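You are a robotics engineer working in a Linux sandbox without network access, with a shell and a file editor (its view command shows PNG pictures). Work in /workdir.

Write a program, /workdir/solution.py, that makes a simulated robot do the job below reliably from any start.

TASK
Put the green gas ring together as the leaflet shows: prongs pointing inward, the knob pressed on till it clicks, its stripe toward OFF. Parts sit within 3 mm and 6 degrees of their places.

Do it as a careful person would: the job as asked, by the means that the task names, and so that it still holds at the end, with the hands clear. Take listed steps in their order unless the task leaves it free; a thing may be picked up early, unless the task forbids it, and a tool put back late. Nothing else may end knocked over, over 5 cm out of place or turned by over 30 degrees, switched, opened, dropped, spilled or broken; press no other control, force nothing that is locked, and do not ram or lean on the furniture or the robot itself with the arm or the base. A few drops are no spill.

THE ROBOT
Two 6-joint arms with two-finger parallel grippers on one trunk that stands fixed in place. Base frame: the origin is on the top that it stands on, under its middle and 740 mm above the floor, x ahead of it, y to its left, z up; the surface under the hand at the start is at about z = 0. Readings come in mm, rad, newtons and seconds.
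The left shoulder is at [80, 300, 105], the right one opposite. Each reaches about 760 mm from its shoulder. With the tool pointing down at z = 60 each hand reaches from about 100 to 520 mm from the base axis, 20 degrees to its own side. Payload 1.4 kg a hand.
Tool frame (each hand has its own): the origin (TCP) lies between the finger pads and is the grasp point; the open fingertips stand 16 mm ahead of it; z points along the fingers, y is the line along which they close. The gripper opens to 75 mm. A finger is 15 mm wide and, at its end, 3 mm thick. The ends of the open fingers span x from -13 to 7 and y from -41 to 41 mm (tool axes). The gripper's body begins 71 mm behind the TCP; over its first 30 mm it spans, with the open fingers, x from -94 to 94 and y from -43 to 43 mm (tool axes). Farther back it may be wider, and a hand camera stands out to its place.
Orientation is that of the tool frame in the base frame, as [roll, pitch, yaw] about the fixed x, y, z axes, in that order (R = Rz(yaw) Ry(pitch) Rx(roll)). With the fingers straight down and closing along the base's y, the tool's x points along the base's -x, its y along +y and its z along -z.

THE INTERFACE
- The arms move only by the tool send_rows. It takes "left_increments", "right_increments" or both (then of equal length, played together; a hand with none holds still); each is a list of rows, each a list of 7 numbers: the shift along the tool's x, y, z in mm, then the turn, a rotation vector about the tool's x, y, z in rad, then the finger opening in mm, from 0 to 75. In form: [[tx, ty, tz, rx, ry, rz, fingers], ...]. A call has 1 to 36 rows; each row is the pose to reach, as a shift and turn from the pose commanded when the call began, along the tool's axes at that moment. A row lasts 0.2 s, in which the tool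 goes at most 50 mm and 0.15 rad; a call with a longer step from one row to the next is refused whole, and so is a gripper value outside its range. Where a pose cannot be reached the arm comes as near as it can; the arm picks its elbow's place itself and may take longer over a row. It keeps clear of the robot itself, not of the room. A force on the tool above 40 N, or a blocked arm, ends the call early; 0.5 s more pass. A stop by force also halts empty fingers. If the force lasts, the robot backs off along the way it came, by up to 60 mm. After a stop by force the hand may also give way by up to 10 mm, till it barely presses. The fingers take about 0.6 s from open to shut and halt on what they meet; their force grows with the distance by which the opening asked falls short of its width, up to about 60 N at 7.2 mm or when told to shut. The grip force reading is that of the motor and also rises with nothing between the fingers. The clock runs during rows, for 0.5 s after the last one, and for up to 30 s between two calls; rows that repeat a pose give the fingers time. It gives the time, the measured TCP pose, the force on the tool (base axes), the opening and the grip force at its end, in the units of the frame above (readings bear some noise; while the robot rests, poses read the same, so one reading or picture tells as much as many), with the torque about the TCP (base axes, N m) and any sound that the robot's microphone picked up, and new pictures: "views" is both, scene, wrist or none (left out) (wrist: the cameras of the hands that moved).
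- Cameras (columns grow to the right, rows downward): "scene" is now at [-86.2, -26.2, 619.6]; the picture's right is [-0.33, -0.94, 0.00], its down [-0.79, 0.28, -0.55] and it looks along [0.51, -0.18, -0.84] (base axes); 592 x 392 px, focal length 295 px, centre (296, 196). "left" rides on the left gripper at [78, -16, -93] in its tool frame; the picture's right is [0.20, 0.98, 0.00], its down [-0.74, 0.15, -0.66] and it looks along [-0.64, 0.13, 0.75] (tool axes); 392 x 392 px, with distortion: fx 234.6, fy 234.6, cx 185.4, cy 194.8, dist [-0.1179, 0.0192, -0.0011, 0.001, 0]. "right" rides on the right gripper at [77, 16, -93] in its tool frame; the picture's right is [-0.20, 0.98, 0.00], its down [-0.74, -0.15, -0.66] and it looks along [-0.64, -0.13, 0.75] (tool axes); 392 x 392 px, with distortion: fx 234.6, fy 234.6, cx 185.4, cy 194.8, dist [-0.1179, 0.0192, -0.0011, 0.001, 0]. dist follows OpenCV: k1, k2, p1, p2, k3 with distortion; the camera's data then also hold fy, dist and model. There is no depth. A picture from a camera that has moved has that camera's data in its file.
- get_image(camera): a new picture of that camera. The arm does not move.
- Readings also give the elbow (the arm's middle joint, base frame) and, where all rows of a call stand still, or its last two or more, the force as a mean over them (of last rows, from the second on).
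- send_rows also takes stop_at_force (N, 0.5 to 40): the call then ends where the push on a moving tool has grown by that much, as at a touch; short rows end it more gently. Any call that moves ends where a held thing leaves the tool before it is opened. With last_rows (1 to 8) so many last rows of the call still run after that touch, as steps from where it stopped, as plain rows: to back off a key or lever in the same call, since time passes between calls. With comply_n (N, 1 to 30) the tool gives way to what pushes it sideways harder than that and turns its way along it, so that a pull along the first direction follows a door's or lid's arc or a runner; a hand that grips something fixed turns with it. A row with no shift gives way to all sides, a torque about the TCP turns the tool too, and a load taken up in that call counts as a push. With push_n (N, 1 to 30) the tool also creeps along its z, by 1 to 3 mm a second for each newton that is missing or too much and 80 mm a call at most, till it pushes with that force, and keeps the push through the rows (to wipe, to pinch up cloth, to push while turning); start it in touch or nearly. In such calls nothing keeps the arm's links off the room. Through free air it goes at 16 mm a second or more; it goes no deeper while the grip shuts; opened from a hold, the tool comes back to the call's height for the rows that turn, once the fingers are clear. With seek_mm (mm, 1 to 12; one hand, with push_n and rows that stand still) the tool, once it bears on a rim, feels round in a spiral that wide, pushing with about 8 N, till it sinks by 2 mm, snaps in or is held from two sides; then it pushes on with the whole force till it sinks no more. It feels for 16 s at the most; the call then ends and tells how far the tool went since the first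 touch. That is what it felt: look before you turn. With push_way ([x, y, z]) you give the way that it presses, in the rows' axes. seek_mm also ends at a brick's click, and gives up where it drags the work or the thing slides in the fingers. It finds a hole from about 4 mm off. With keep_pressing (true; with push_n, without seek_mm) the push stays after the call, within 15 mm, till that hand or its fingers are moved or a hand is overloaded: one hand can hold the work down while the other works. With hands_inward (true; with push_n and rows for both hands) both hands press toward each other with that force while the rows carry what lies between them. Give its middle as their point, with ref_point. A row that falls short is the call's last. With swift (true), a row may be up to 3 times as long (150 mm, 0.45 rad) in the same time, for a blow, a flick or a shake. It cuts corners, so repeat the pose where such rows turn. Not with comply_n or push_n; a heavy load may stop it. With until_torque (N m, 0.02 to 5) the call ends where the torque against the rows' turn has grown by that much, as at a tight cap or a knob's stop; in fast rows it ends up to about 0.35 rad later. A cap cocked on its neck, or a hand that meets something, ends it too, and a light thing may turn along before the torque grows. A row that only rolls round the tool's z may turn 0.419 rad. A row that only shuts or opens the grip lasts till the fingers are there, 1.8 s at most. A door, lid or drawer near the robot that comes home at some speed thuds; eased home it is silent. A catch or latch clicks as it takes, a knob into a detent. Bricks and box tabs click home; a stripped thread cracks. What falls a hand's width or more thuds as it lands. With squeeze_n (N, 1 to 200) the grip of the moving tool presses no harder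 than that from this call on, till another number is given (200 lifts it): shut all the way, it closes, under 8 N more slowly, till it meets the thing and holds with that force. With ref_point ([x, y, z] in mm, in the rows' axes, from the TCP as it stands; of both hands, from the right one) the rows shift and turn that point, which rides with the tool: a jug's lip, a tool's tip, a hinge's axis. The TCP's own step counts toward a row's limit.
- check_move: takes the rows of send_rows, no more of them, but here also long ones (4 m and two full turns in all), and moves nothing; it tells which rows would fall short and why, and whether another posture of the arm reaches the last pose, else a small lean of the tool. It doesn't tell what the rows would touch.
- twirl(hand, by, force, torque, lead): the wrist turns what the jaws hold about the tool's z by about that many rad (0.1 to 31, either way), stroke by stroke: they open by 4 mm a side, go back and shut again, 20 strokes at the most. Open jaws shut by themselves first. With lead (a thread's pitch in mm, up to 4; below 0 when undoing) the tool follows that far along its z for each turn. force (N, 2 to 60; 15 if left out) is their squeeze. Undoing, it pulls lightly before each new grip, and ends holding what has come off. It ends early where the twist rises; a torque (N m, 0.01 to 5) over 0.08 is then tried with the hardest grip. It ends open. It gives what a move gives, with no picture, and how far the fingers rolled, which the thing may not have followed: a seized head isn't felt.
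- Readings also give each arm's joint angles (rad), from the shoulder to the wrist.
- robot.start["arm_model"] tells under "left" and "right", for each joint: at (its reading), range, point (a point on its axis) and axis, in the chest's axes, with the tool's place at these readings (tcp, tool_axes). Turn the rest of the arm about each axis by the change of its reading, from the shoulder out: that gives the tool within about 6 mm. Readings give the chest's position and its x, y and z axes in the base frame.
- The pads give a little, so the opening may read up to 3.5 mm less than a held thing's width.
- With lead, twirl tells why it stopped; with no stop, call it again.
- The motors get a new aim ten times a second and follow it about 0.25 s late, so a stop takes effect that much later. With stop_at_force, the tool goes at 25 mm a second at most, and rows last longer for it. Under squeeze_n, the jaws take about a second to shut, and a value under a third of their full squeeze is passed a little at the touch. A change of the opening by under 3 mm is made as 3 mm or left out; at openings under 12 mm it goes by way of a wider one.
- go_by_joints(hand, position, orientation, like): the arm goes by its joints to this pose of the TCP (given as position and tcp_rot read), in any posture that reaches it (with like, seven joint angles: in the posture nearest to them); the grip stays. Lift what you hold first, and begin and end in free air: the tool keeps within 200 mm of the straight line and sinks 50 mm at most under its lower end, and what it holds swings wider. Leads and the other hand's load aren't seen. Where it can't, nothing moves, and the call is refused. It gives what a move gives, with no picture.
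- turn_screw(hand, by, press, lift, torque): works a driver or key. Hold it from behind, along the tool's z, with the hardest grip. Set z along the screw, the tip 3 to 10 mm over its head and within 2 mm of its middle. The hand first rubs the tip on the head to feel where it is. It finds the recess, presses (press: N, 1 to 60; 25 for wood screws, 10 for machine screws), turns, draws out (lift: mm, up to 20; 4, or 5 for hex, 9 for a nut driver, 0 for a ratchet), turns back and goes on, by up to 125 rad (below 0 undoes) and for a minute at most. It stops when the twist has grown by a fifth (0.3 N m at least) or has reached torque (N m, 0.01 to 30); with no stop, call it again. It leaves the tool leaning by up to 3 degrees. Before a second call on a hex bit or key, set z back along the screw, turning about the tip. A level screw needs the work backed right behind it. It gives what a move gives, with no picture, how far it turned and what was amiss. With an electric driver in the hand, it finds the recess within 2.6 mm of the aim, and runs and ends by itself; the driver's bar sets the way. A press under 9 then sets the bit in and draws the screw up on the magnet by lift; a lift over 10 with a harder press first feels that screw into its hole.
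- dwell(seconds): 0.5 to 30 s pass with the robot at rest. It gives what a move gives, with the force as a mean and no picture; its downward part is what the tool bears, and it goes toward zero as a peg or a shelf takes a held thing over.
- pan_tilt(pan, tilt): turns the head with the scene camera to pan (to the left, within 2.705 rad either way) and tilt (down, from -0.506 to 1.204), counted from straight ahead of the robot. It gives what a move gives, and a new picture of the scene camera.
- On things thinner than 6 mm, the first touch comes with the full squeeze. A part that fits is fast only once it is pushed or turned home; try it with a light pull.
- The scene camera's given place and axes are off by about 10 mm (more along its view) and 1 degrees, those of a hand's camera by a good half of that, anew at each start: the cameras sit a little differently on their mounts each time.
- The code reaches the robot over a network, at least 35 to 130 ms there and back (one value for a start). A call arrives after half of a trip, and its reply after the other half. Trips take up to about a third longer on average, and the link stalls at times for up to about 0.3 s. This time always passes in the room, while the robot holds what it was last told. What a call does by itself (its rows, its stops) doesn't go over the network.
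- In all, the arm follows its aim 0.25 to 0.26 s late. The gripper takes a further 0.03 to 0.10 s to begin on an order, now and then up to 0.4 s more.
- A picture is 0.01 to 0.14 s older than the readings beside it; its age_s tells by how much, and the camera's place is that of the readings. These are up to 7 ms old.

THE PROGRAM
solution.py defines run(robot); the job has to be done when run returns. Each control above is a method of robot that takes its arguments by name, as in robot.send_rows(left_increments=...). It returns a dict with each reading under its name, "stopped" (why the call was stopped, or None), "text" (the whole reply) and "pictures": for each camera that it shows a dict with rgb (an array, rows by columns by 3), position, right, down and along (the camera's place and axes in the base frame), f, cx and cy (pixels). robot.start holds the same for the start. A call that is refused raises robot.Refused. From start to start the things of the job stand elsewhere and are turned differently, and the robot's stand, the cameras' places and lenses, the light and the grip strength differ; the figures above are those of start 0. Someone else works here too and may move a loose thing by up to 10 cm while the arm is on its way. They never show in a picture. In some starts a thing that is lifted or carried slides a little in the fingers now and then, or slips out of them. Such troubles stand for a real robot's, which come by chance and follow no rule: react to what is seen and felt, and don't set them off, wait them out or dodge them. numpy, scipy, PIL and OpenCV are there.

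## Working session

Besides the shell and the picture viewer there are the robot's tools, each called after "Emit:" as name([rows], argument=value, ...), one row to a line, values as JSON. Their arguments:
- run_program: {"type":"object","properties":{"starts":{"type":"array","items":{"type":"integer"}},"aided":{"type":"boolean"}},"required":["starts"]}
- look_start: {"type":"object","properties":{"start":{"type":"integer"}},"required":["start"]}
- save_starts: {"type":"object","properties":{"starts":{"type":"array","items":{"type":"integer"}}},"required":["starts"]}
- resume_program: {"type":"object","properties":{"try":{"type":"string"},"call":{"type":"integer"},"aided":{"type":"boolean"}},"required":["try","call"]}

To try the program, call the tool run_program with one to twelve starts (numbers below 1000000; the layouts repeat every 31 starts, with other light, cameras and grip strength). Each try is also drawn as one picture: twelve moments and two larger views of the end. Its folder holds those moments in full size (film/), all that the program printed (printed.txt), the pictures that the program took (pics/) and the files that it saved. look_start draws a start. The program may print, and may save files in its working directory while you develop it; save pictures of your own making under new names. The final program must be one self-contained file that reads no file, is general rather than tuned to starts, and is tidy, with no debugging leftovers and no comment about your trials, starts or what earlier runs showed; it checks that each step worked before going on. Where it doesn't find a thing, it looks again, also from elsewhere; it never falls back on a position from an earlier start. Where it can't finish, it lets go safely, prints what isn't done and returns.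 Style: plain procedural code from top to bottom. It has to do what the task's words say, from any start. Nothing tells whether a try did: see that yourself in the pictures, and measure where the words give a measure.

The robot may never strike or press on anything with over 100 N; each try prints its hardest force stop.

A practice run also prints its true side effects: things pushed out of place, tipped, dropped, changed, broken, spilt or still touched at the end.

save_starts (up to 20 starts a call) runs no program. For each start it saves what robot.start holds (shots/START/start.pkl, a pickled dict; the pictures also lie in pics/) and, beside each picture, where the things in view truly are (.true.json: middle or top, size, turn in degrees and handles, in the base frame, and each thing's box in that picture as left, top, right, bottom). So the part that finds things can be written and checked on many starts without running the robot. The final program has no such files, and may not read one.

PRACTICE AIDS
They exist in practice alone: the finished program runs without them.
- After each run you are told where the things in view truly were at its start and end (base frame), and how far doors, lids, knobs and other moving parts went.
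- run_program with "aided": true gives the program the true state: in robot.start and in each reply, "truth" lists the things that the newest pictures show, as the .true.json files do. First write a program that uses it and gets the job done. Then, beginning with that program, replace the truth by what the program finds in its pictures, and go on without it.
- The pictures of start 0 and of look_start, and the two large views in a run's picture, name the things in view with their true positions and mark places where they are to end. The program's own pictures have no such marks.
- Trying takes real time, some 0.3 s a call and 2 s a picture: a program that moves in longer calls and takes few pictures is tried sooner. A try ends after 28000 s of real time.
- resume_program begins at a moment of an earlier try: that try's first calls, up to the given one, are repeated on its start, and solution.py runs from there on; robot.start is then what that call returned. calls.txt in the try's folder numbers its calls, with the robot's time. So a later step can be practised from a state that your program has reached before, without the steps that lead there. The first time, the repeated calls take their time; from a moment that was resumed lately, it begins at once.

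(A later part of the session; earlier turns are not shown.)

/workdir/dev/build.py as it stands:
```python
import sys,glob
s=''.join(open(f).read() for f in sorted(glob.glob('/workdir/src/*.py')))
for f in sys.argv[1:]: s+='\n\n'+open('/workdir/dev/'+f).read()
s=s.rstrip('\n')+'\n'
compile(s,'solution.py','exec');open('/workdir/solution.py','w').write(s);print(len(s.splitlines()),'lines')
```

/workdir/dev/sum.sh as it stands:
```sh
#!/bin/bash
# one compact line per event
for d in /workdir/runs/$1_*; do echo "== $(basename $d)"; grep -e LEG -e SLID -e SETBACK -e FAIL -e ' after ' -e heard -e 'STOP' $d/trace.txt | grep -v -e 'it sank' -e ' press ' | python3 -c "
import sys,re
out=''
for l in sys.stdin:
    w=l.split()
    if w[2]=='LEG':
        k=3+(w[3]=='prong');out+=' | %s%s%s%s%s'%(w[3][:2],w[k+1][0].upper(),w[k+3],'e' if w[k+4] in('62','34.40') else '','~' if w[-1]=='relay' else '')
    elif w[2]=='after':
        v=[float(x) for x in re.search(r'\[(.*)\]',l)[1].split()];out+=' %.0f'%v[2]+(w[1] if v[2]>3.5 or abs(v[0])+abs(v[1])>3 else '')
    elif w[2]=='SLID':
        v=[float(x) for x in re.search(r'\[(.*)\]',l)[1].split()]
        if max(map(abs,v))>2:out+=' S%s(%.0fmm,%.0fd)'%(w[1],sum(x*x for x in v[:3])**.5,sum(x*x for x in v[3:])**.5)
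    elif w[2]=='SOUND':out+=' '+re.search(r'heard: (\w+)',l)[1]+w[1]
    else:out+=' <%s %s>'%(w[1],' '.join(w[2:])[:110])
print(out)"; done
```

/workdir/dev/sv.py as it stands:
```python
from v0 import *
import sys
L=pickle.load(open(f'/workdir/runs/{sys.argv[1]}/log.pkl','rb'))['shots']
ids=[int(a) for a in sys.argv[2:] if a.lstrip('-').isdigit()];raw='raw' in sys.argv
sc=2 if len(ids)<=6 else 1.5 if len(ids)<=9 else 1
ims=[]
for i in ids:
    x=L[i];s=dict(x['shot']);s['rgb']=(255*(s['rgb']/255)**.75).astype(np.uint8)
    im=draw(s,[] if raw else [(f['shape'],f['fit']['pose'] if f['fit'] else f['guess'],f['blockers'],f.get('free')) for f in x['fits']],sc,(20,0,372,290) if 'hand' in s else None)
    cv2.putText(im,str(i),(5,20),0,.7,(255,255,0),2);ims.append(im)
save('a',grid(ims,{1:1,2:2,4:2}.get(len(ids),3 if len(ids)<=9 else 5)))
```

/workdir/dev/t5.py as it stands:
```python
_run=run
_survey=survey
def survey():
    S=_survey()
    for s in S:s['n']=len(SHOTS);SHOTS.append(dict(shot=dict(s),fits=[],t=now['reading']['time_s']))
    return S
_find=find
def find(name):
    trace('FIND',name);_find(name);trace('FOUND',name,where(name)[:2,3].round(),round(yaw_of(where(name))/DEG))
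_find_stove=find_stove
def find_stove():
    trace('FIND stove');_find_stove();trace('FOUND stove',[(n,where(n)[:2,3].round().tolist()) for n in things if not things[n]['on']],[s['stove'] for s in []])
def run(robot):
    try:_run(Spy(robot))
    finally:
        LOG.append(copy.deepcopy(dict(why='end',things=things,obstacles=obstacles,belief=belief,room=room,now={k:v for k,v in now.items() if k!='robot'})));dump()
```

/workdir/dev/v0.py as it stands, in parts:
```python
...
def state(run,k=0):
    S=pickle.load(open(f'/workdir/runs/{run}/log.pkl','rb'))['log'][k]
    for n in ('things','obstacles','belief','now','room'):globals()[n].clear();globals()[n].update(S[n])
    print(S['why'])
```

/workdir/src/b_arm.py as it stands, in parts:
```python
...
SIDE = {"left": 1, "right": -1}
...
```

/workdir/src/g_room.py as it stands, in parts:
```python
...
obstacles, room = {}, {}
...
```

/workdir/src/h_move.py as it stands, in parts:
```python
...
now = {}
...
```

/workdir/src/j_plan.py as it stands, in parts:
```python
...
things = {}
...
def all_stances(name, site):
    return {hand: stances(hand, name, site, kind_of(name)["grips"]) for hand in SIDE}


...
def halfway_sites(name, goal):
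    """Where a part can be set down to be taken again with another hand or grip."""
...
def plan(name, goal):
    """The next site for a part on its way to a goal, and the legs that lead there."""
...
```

Emit:
run_program(starts=[3,17,18,26])

```text
start 3: the program ran to its end; ended at 875 s after 355 calls; force stops 0; side effects: none; picture: runs/021_start3/film.png
truly, at the start (base frame, mm): gas ring body middle [331.0, 110.0, 37.0], turned -96.0 degrees; enamel drip dish middle [413.0, 429.0, 10.0], turned -134.0 degrees; burner head middle [243.0, 321.0, 16.0], turned 0.0 degrees; brass flame ring middle [160.0, 298.0, 7.0], turned -14.0 degrees; burner cap middle [163.0, -98.0, 8.0], turned -157.0 degrees; iron pot prong middle [309.0, -92.0, 44.0], turned -155.0 degrees; iron pot prong middle [325.0, -128.0, 44.0], turned -155.0 degrees; iron pot prong middle [342.0, -165.0, 44.0], turned -155.0 degrees; iron pot prong middle [359.0, -201.0, 44.0], turned -155.0 degrees; gas ring knob middle [450.0, -138.0, 14.0], turned -106.0 degrees; wooden plunger middle [370.0, -385.0, 29.0], turned -90.0 degrees; drain plate middle [275.0, -385.0, 6.0], turned -90.0 degrees; support rack middle [316.0, -155.0, 12.0], turned -65.0 degrees; rubber buffer middle [197.0, -355.0, 8.0], turned 90.0 degrees; leaflet middle [605.0, 75.0, 133.0], turned -90.0 degrees; press bar middle [380.0, -585.0, 7.0], turned -90.0 degrees
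truly, at the end (base frame, mm): gas ring body middle [346.0, 170.0, 37.0], turned -95.0 degrees; enamel drip dish middle [355.0, 169.0, 66.0], turned -162.0 degrees; burner head middle [354.0, 169.0, 77.0], turned -68.0 degrees; brass flame ring middle [354.0, 169.0, 93.0], turned 29.0 degrees; burner cap middle [355.0, 168.0, 102.0], turned -151.0 degrees; iron pot prong middle [302.0, 126.0, 90.0], turned -140.0 degrees; iron pot prong middle [399.0, 117.0, 90.0], turned -50.0 degrees; iron pot prong middle [342.0, -165.0, 44.0], turned -155.0 degrees; iron pot prong middle [359.0, -201.0, 44.0], turned -155.0 degrees; gas ring knob middle [450.0, -138.0, 14.0], turned -106.0 degrees; rubber buffer middle [197.0, -420.0, 8.0], turned 90.0 degrees; rubber buffer middle [197.0, -355.0, 8.0], turned 90.0 degrees; drain plate middle [275.0, -385.0, 6.0], turned -90.0 degrees; tofu press base middle [255.0, -585.0, 67.0], turned -90.0 degrees; wooden plunger middle [370.0, -385.0, 29.0], turned -90.0 degrees; support rack middle [315.0, -155.0, 12.0], turned -65.0 degrees
Not done: prong 2, prong 3, knob

start 17: the program ran to its end; ended at 713 s after 317 calls; force stops 0; side effects: none; picture: runs/021_start17/film.png
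truly, at the start (base frame, mm): gas ring body middle [361.0, -138.0, 37.0], turned -42.0 degrees; enamel drip dish middle [138.0, 113.0, 10.0], turned -142.0 degrees; burner head middle [263.0, 40.0, 16.0], turned -61.0 degrees; brass flame ring middle [184.0, -27.0, 7.0], turned -124.0 degrees; burner cap middle [395.0, -484.0, 8.0], turned -123.0 degrees; iron pot prong middle [534.0, -208.0, 44.0], turned -116.0 degrees; iron pot prong middle [570.0, -225.0, 44.0], turned -116.0 degrees; iron pot prong middle [606.0, -243.0, 44.0], turned -116.0 degrees; iron pot prong middle [642.0, -261.0, 44.0], turned -116.0 degrees; gas ring knob middle [379.0, -379.0, 14.0], turned -64.0 degrees; support rack middle [579.0, -252.0, 12.0], turned -26.0 degrees; rubber buffer middle [602.0, -536.0, 8.0], turned 135.0 degrees; leaflet middle [548.0, 49.0, 133.0], turned -42.0 degrees; drain plate middle [679.0, -502.0, 6.0], turned -45.0 degrees; wooden plunger middle [746.0, -435.0, 29.0], turned -45.0 degrees; rubber buffer middle [648.0, -582.0, 8.0], turned 135.0 degrees
truly, at the end (base frame, mm): gas ring body middle [361.0, -138.0, 37.0], turned -42.0 degrees; enamel drip dish middle [366.0, -132.0, 66.0], turned 170.0 degrees; burner head middle [366.0, -132.0, 77.0], turned -109.0 degrees; brass flame ring middle [366.0, -132.0, 93.0], turned -98.0 degrees; burner cap middle [366.0, -132.0, 102.0], turned -51.0 degrees; iron pot prong middle [371.0, -200.0, 90.0], turned -88.0 degrees; iron pot prong middle [298.0, -136.0, 90.0], turned -177.0 degrees; iron pot prong middle [434.0, -128.0, 90.0], turned 4.0 degrees; gas ring knob middle [379.0, -379.0, 14.0], turned -64.0 degrees; leaflet middle [-103.0, 674.0, 133.0], turned -45.0 degrees; tomato cup middle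 [-205.0, 240.0, 21.0], turned -31.0 degrees; bean cup middle [-276.0, 304.0, 21.0], turned -39.0 degrees
Not done: prong 3, knob

start 18: the program ran to its end; ended at 987 s after 427 calls; force stops 0; side effects: none; picture: runs/021_start18/film.png
truly, at the start (base frame, mm): gas ring body middle [260.0, 393.0, 37.0], turned -86.0 degrees; enamel drip dish middle [329.0, 737.0, 10.0], turned -56.0 degrees; burner head middle [68.0, 636.0, 16.0], turned 51.0 degrees; brass flame ring middle [203.0, 580.0, 7.0], turned -70.0 degrees; burner cap middle [132.0, 173.0, 8.0], turned -15.0 degrees; iron pot prong middle [357.0, 214.0, 44.0], turned 173.0 degrees; iron pot prong middle [352.0, 175.0, 44.0], turned 173.0 degrees; iron pot prong middle [347.0, 135.0, 44.0], turned 173.0 degrees; iron pot prong middle [341.0, 95.0, 44.0], turned 173.0 degrees; gas ring knob middle [440.0, 153.0, 14.0], turned 100.0 degrees; press bar middle [380.0, -285.0, 7.0], turned -90.0 degrees; leaflet middle [569.0, -285.0, 133.0], turned -90.0 degrees; tofu press base middle [255.0, -285.0, 67.0], turned -90.0 degrees; support rack middle [329.0, 157.0, 12.0], turned -97.0 degrees; long side board middle [335.0, -452.0, 40.0], turned -180.0 degrees; leaflet middle [579.0, 382.0, 133.0], turned -89.0 degrees
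truly, at the end (base frame, mm): gas ring body middle [260.0, 393.0, 37.0], turned -86.0 degrees; enamel drip dish middle [268.0, 394.0, 66.0], turned -29.0 degrees; burner head middle [268.0, 394.0, 77.0], turned -19.0 degrees; brass flame ring middle [268.0, 393.0, 93.0], turned 4.0 degrees; burner cap middle [268.0, 394.0, 102.0], turned 71.0 degrees; iron pot prong middle [217.0, 439.0, 90.0], turned 140.0 degrees; iron pot prong middle [313.0, 445.0, 90.0], turned 50.0 degrees; iron pot prong middle [224.0, 342.0, 90.0], turned -131.0 degrees; iron pot prong middle [320.0, 349.0, 90.0], turned -42.0 degrees; gas ring knob middle [156.0, 386.0, 74.0], turned 93.0 degrees; tofu press base middle [255.0, -285.0, 67.0], turned -90.0 degrees; long side board middle [335.0, -452.0, 40.0], turned -180.0 degrees; long side board middle [335.0, -494.0, 40.0], turned -180.0 degrees; long board rack middle [335.0, -473.0, 10.0], turned -90.0 degrees; rubber buffer middle [197.0, -120.0, 8.0], turned 90.0 degrees; press bar middle [380.0, -285.0, 7.0], turned -90.0 degrees
The gas ring is put together.

start 26: the program ran to its end; ended at 723 s after 307 calls; force stops 0; side effects: none; picture: runs/021_start26/film.png
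truly, at the start (base frame, mm): gas ring body middle [355.0, -157.0, 37.0], turned -45.0 degrees; enamel drip dish middle [199.0, -24.0, 10.0], turned 33.0 degrees; burner head middle [94.0, -127.0, 16.0], turned -155.0 degrees; brass flame ring middle [170.0, 144.0, 7.0], turned -101.0 degrees; burner cap middle [497.0, -487.0, 8.0], turned 161.0 degrees; iron pot prong middle [497.0, -253.0, 44.0], turned -150.0 degrees; iron pot prong middle [517.0, -288.0, 44.0], turned -150.0 degrees; iron pot prong middle [537.0, -322.0, 44.0], turned -150.0 degrees; iron pot prong middle [557.0, -357.0, 44.0], turned -150.0 degrees; gas ring knob middle [702.0, -248.0, 14.0], turned 66.0 degrees; leaflet middle [498.0, 112.0, 133.0], turned -52.0 degrees; rubber buffer middle [602.0, -536.0, 8.0], turned 135.0 degrees
truly, at the end (base frame, mm): gas ring body middle [355.0, -157.0, 37.0], turned -45.0 degrees; enamel drip dish middle [361.0, -151.0, 66.0], turned 55.0 degrees; burner head middle [361.0, -151.0, 77.0], turned 129.0 degrees; brass flame ring middle [361.0, -151.0, 93.0], turned 173.0 degrees; burner cap middle [362.0, -151.0, 102.0], turned -167.0 degrees; iron pot prong middle [361.0, -219.0, 90.0], turned -91.0 degrees; iron pot prong middle [293.0, -151.0, 90.0], turned -180.0 degrees; iron pot prong middle [429.0, -151.0, 90.0], turned 0.0 degrees; iron pot prong middle [557.0, -357.0, 44.0], turned -150.0 degrees; gas ring knob middle [702.0, -248.0, 14.0], turned 66.0 degrees; leaflet middle [-103.0, 674.0, 133.0], turned -45.0 degrees; tomato cup middle [-205.0, 240.0, 21.0], turned -31.0 degrees; bean cup middle [-276.0, 304.0, 21.0], turned -39.0 degrees; support rack middle [509.0, -315.0, 12.0], turned -60.0 degrees
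Not done: prong 3, knob
```

```bash
cd /workdir; dev/sum.sh 021 | sed -E 's/(<[0-9#]+ SETBACK [^>]*> )(<[0-9#]+ SETBACK [^>]*> ?){3,}/\1.../g'; grep -h -e FOUND -e spot runs/021_start3/trace.txt | cut -c1-200;  grep -h 'no reach' runs/021_start{3,17,26}/trace.txt | cut -c1-200 | awk 'NR%12==1' | head -20
```

```text
== 021_start17
 | diR8 3 | heR8 2 | riR8 3 | caR8 -1 | prR23~ -0 | prR34~ 1 | prR34e~ 0 <#85 SETBACK no way to take the prong 3> ...
== 021_start18
 | diL8 4#40 | heL8 2 | riL8 1 | caL8 1 | prL8~ 0 | prL8e 1 | prL8e 1 | prL8 1 | knL8 S#104(4mm,2d) 8#108 8#111 8#113 8#116 <#116 SETBACK the knob does not go into its place> 1
== 021_start26
 | diR8 S#21(8mm,1d) 3 | heR0 -0 | riR16 S#41(3mm,4d) 3 | caR16 -0 | prR16~ 0 | prR16~ 1 | prR23e~ S#76(3mm,3d) 16#78 2 <#82 SETBACK no way to take the prong 3> ...
== 021_start3
 | diL8 2 | heL8 <#53 SETBACK no way to carry the head> 1 | riL-19 S#68(1mm,3d) -0 | caL8 -0 | prR23~ -0#85 | prL29e~ S#94(6mm,4d) 1 <#94 SETBACK no way to take the prong 2> ...
82 #11 FOUND stove [('stove', [347.0, 164.0]), ('leaflet', [525.0, 131.0]), ('rack', [325.0, -160.0]), ('cap', [160.0, -101.0]), ('dish', [421.0, 432.0]), ('head', [242.0, 316.0]), ('ring', [166.0, 29
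109 #17   spot rack [('rack', np.float64(0.72))]
109 #17 FOUND rack [ 308. -164.] 25
120 #18   spot dish [('dish', np.float64(0.68)), ('head', np.float64(0.47))]
120 #18 FOUND dish [414. 427.] 0
126 #19   spot ring [('head', np.float64(0.72)), ('ring', np.float64(0.39))]
180 #26   spot ring [('ring', np.float64(0.69))]
180 #26 FOUND ring [156. 301.] 0
193 #27   spot cap [('cap', np.float64(0.78))]
193 #27 FOUND cap [ 153. -106.] 0
200 #28   spot knob [('knob', np.float64(0.48))]
259 #35   spot knob [('ring', np.float64(0.65))]
259 #35   spot knob []
270 #36   spot knob [('knob', np.float64(0.29))]
275 #37   spot knob []
292 #38   spot knob [('cap', np.float64(0.29))]
311 #39   spot knob [('knob', np.float64(0.58))]
311 #39 FOUND knob [ 440. -152.] -17
```

```bash
cd /workdir/dev; export OMP_NUM_THREADS=1 OPENBLAS_NUM_THREADS=1; cat > q4.py <<'E'
from v0 import *
import sys
state(sys.argv[1],int(sys.argv[2]))
name,goal=now['errand'];print(name,things[name]['on'],things[name]['pose'][:3,3],'goal',goal['pose'][:3,3]);print(room.get('leaflet')[:2,3] if room.get('leaflet') is not None else None)
def rep_():
    for lab,site in [('src',things[name]),('goal',goal)]+[('half %s %s'%(s['on'],s['pose'][:2,3].round()),s) for s in halfway_sites(name,goal)]:
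        A=all_stances(name,site);print('  ',lab,{h:[('%d%s'%(i,'e' if i>=26 else '')) for i,x in enumerate(A[h]) if x] for h in SIDE})
rep_()
for k in [k for k in obstacles if isinstance(k,tuple) or k in('wall','leaflet')]:
    b=obstacles.pop(k);site,lg=plan(name,goal);print(k,len(lg),end=';');obstacles[k]=b
E
for a in "021_start3 1" "021_start17 0" "021_start26 0"; do python3 q4.py $a | sed "s/'//g"; echo; done
```

```text
no way to take the prong 2
prong 2 rack [  0. -20.  10.] goal [62.44 62.44 56.5 ]
[180.02 -16.43]
   src {left: [41e, 42e, 43e], right: [0, 1, 2, 3, 4, 5, 6, 7, 11, 12, 26e, 27e, 28e, 29e, 30e, 31e, 32e, 33e, 34e, 35e, 36e, 37e, 38e, 39e, 40e, 41e, 42e, 43e, 44e, 45e, 46e]}
   goal {left: [8, 9, 14, 15, 16, 17, 18, 27e, 28e, 29e, 30e, 31e, 32e], right: []}
   half stove [62. 62.] {left: [8, 9, 14, 15, 16, 17, 18, 27e, 28e, 29e, 30e, 31e, 32e], right: []}
   half stove [-62.  62.] {left: [0, 1, 2, 3, 4, 5, 6, 11, 12, 26e, 27e, 28e, 29e, 30e, 31e, 32e, 37e, 44e, 45e, 46e, 47e], right: []}
   half rack [ 0. 60.] {left: [39e, 40e, 41e, 42e, 43e], right: [0, 1, 2, 3, 4, 5, 6, 7, 11, 12, 26e, 27e, 28e, 29e, 30e, 31e, 32e, 33e, 34e, 35e, 37e, 38e, 39e, 44e, 45e, 46e, 47e]}
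   half rack [ 0. 20.] {left: [40e, 41e, 42e, 43e], right: [0, 1, 2, 3, 4, 5, 6, 7, 11, 12, 26e, 27e, 28e, 29e, 30e, 31e, 32e, 33e, 34e, 35e, 36e, 37e, 38e, 39e, 40e, 41e, 44e, 45e, 46e, 47e]}
leaflet 0;wall 0;(right side, low) 0;(right side, tall) 0;(left side, low) 0;(left side, tall) 0;(right side, leaflet) 0;(left side, leaflet) 0;
no way to take the prong 3
prong 3 rack [  0. -60.  10.] goal [62.44 62.44 56.5 ]
[158.98 -20.55]
   src {left: [], right: [43e]}
   goal {left: [3, 4, 5, 6, 11, 12, 30e, 31e, 32e, 46e, 47e], right: [8, 9, 14, 15, 16, 17, 18, 27e, 28e, 29e, 30e, 31e, 32e]}
   half stove [62. 62.] {left: [3, 4, 5, 6, 11, 12, 30e, 31e, 32e, 46e, 47e], right: [8, 9, 14, 15, 16, 17, 18, 27e, 28e, 29e, 30e, 31e, 32e]}
   half rack [ 0. 60.] {left: [], right: [2, 3, 4, 5, 6, 11, 12, 21, 22, 23, 39e]}
   half rack [ 0. 20.] {left: [], right: [4, 5, 6, 11, 12, 20, 21, 22, 23]}
   half rack [  0. -20.] {left: [], right: [11, 12, 22, 23, 42e, 43e]}
leaflet 0;wall 0;(right side, low) 0;(right side, tall) 0;(left side, low) 0;(left side, tall) 0;(right side, leaflet) 0;
no way to take the prong 3
prong 3 rack [  0. -60.  10.] goal [62.44 62.44 56.5 ]
[192.96  98.2 ]
   src {left: [], right: [2, 3, 4, 5, 6, 11, 12, 41e, 42e, 43e]}
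   goal {left: [3, 4, 5, 6, 11, 12, 30e, 31e, 32e], right: [9, 14, 15, 16, 17, 18, 27e, 28e, 29e, 30e, 31e, 32e]}
   half stove [62. 62.] {left: [3, 4, 5, 6, 11, 12, 30e, 31e, 32e], right: [9, 14, 15, 16, 17, 18, 27e, 28e, 29e, 30e, 31e, 32e]}
   half rack [ 0. 60.] {left: [], right: [1, 2, 3, 4, 5, 6, 26e, 33e, 38e, 39e]}
   half rack [ 0. 20.] {left: [], right: [1, 2, 3, 4, 5, 6, 11, 12, 26e, 33e, 34e, 35e, 38e, 39e]}
   half rack [  0. -20.] {left: [], right: [2, 3, 4, 5, 6, 11, 12, 33e, 34e, 35e, 36e, 39e, 40e, 41e, 42e, 43e]}
leaflet 0;wall 0;(right side, low) 0;(right side, tall) 0;(left side, low) 0;(left side, tall) 0;(right side, leaflet) 0;
```

```bash
cd /workdir/dev; export OMP_NUM_THREADS=1 OPENBLAS_NUM_THREADS=1; grep -A200 'LEG knob' ../runs/021_start18/trace.txt | grep -v -e ' fit ' -e STOP -e settle -e ' held ' | cut -c1-200 | sed 's/left joints allow[^|]*|//;s/stopped in row 3 (left hand): //;s/the commanded.*//' | head -40; python3 sv.py 021_start18 103 107 108 113 119 120
```

```text
814 #100 LEG knob left 7.49 8 10.60 goal
835 #103 grip knob [ 0.24  0.63  0.07 -0.21  0.59  0.43]
839 #104 SLID knob [ 1.85  0.05 -3.27  0.61  1.62  1.78]
846 #105 align knob [-1.1   0.37 55.64 -0.06  0.61  0.5 ]
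851 #106 align knob [ 0.88 -0.62 25.14 -0.33  0.07 -0.19]
863 #107 align knob [-0.18  0.21 12.94 -0.1  -0.08  0.11]
881 #107 press  the left tool went since the first touch: [0.6, 0.0, 0.0]
882 #108 after knob [-0.87  0.    7.79  0.92  0.24  0.17]
884 #109 align knob [-0.82  0.01 12.31  0.75  0.39  0.16]
888 #110 align knob [-0.22  0.17 13.97  0.01 -0.25 -0.06]
906 #110 press  the left tool went since the first touch: [0.5, 0.0, 0.0]
906 #111 after knob [-0.7   0.04  7.81  0.76 -0.09  0.97]
908 #112 align knob [-0.17  0.36 12.3   0.77  0.03  0.92]
926 #112 press  the left tool went since the first touch: [0.0, 0.4, -0.1]
927 #113 after knob [-1.57 -0.5   7.67  0.67 -0.27  1.1 ]
929 #114 align knob [-1.   -0.12 12.71  0.35  0.21  1.07]
933 #115 align knob [-0.41 -0.3  12.58 -0.22  0.23  0.24]
951 #115 press  the left tool went since the first touch: [0.5, -0.1, -0.1]
952 #116 after knob [-0.51 -0.1   7.63  0.94  0.21  1.17]
953 #116 SETBACK the knob does not go into its place
957 #117 align knob [ 0.85  0.98 51.04  0.55  0.15 -0.03]
961 #118 align knob [-0.57 -0.15 24.99 -0.2   0.37  0.11]
966 #119 align knob [ 0.13 -0.24 12.29 -0.08  0.08 -0.08]
980 #120 after knob [ 1.93  0.33  0.92  0.62 -2.03  0.69]
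```

View /workdir/v/a.png

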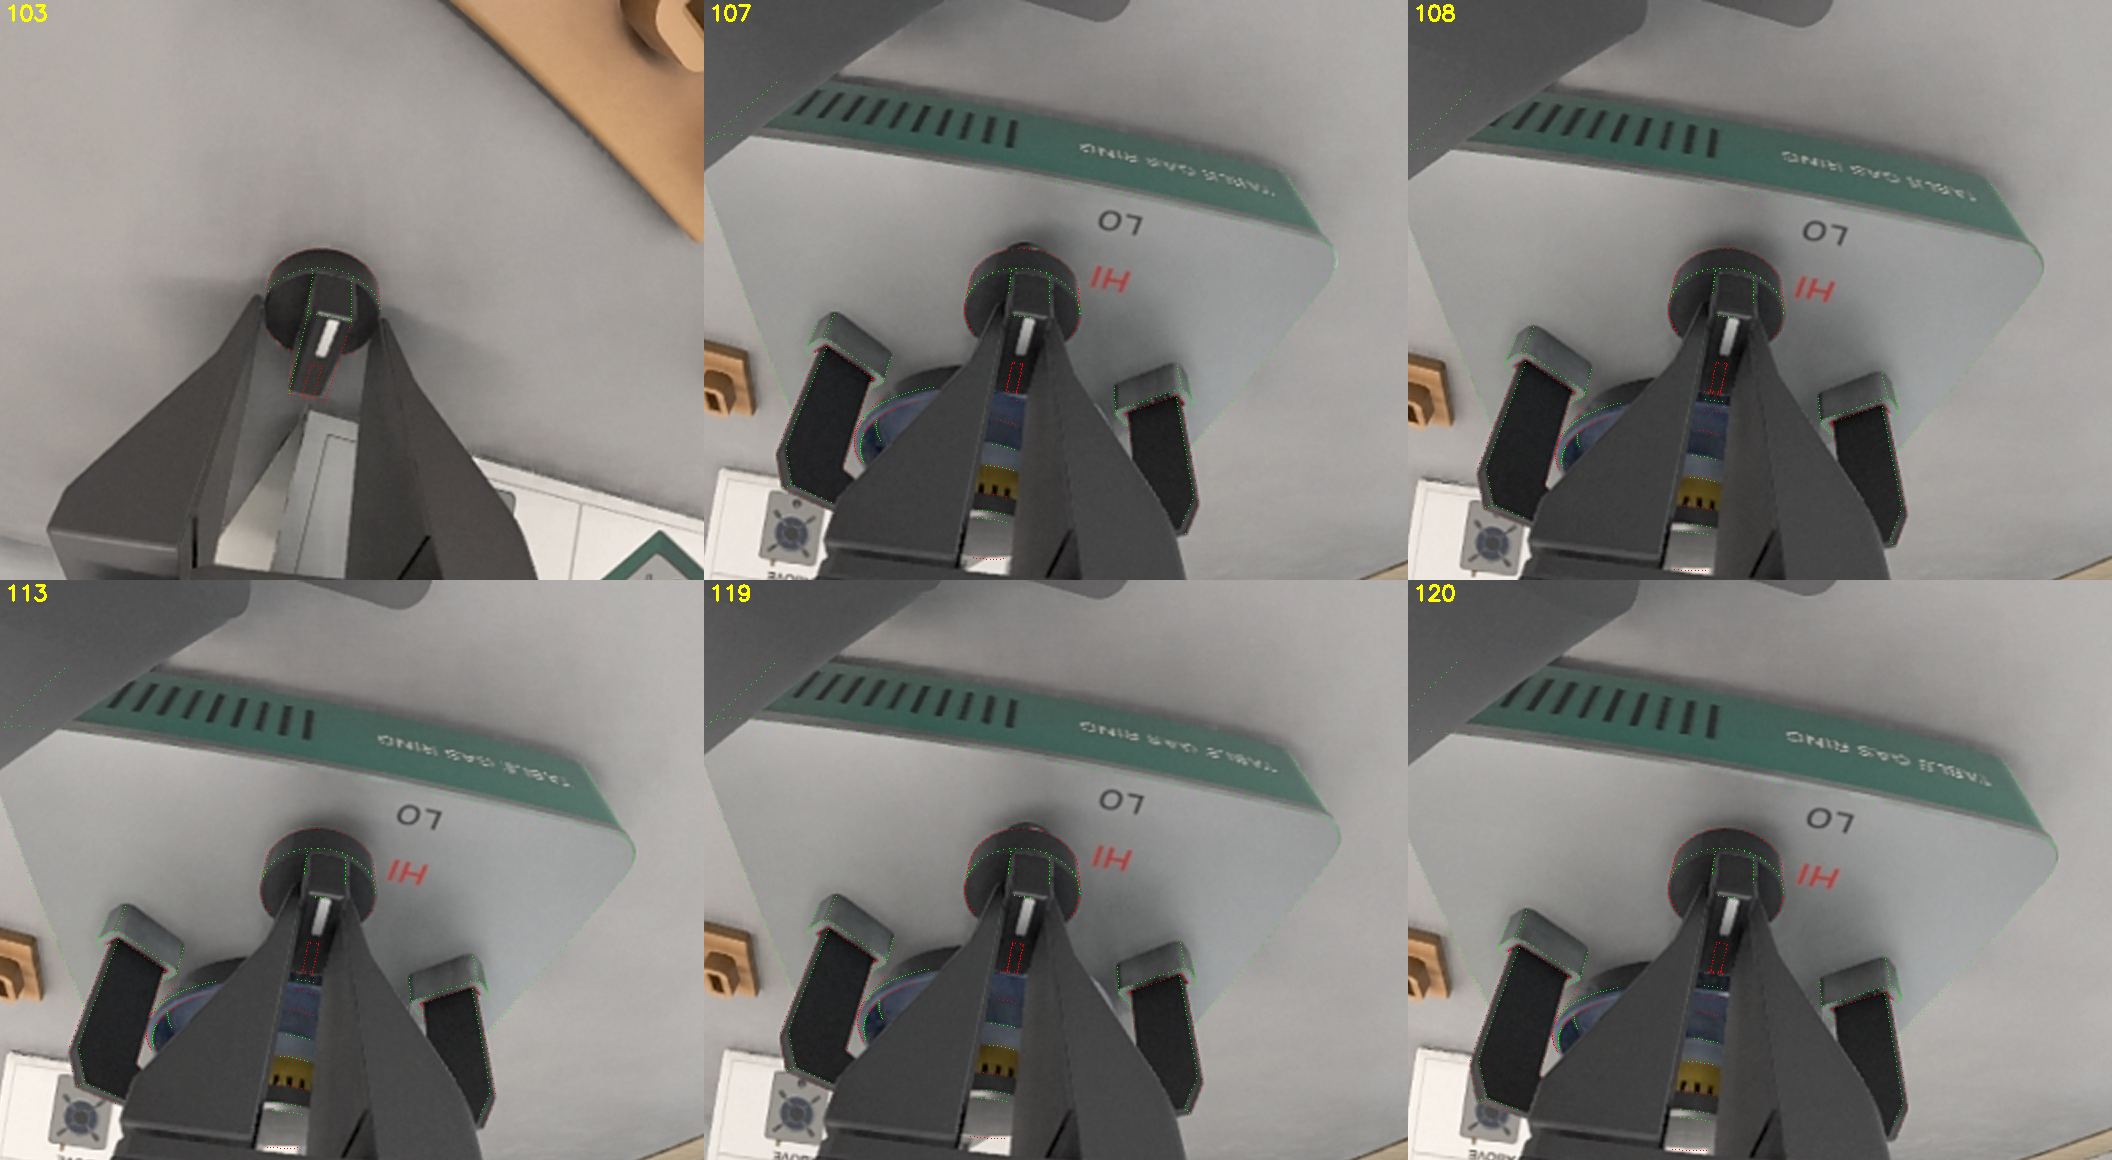

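```bash
cd /workdir/dev; export OMP_NUM_THREADS=1 OPENBLAS_NUM_THREADS=1; grep -h -e spot ../runs/021_*/trace.txt | sed 's/np.float64//g;s/[(),]//g' | cut -d' ' -f2- | tr -d "'" | tr '\n' ';' | tr -s ' '; python3 sv.py 021_start3 18 19 26 28 36 39 raw; grep -B4 'no way to carry' ../runs/021_start3/trace.txt | cut -c1-250
```

```text
#12 spot rack [rack 0.82];#18 spot dish [dish 0.87 ring 0.67 head 0.65];#19 spot cap [cap 0.74];#20 spot knob [knob 0.81];#12 spot rack [rack 0.71];#18 spot dish [];#19 spot dish [];#20 spot dish [cap 0.62];#21 spot dish [];#22 spot dish [ring 0.64];#25 spot dish [knob 0.36 cap 0.28];#26 spot dish [knob 0.63];#27 spot dish [head 0.76 ring 0.73];#28 spot dish [ring 0.81];#29 spot dish [knob 0.36];#30 spot dish [];#31 spot dish [dish 0.64 ring 0.52];#12 spot rack [rack 0.8];#13 spot dish [ring 0.84 dish 0.69 head 0.69];#14 spot cap [cap 0.91 head 0.26];#15 spot knob [knob 0.51];#17 spot rack [rack 0.72];#18 spot dish [dish 0.68 head 0.47];#19 spot ring [head 0.72 ring 0.39];#26 spot ring [ring 0.69];#27 spot cap [cap 0.78];#28 spot knob [knob 0.48];#35 spot knob [ring 0.65];#35 spot knob [];#36 spot knob [knob 0.29];#37 spot knob [];#38 spot knob [cap 0.29];#39 spot knob [knob 0.58];436 #52 grip head [ 1.18  1.8   0.54 -0.78  0.2   0.19]
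440 #53    fit 2880 0.59 0.59 246 [-0.12 -0.09 -0.08  0.34  0.55 -0.03]
440 #53    fit 2880 0.59 0.59 245 [-0.14 -0.07 -0.08  0.37  0.62 -0.06]
440 #53    held head 0.59 0.59
440 #53 SETBACK no way to carry the head
```

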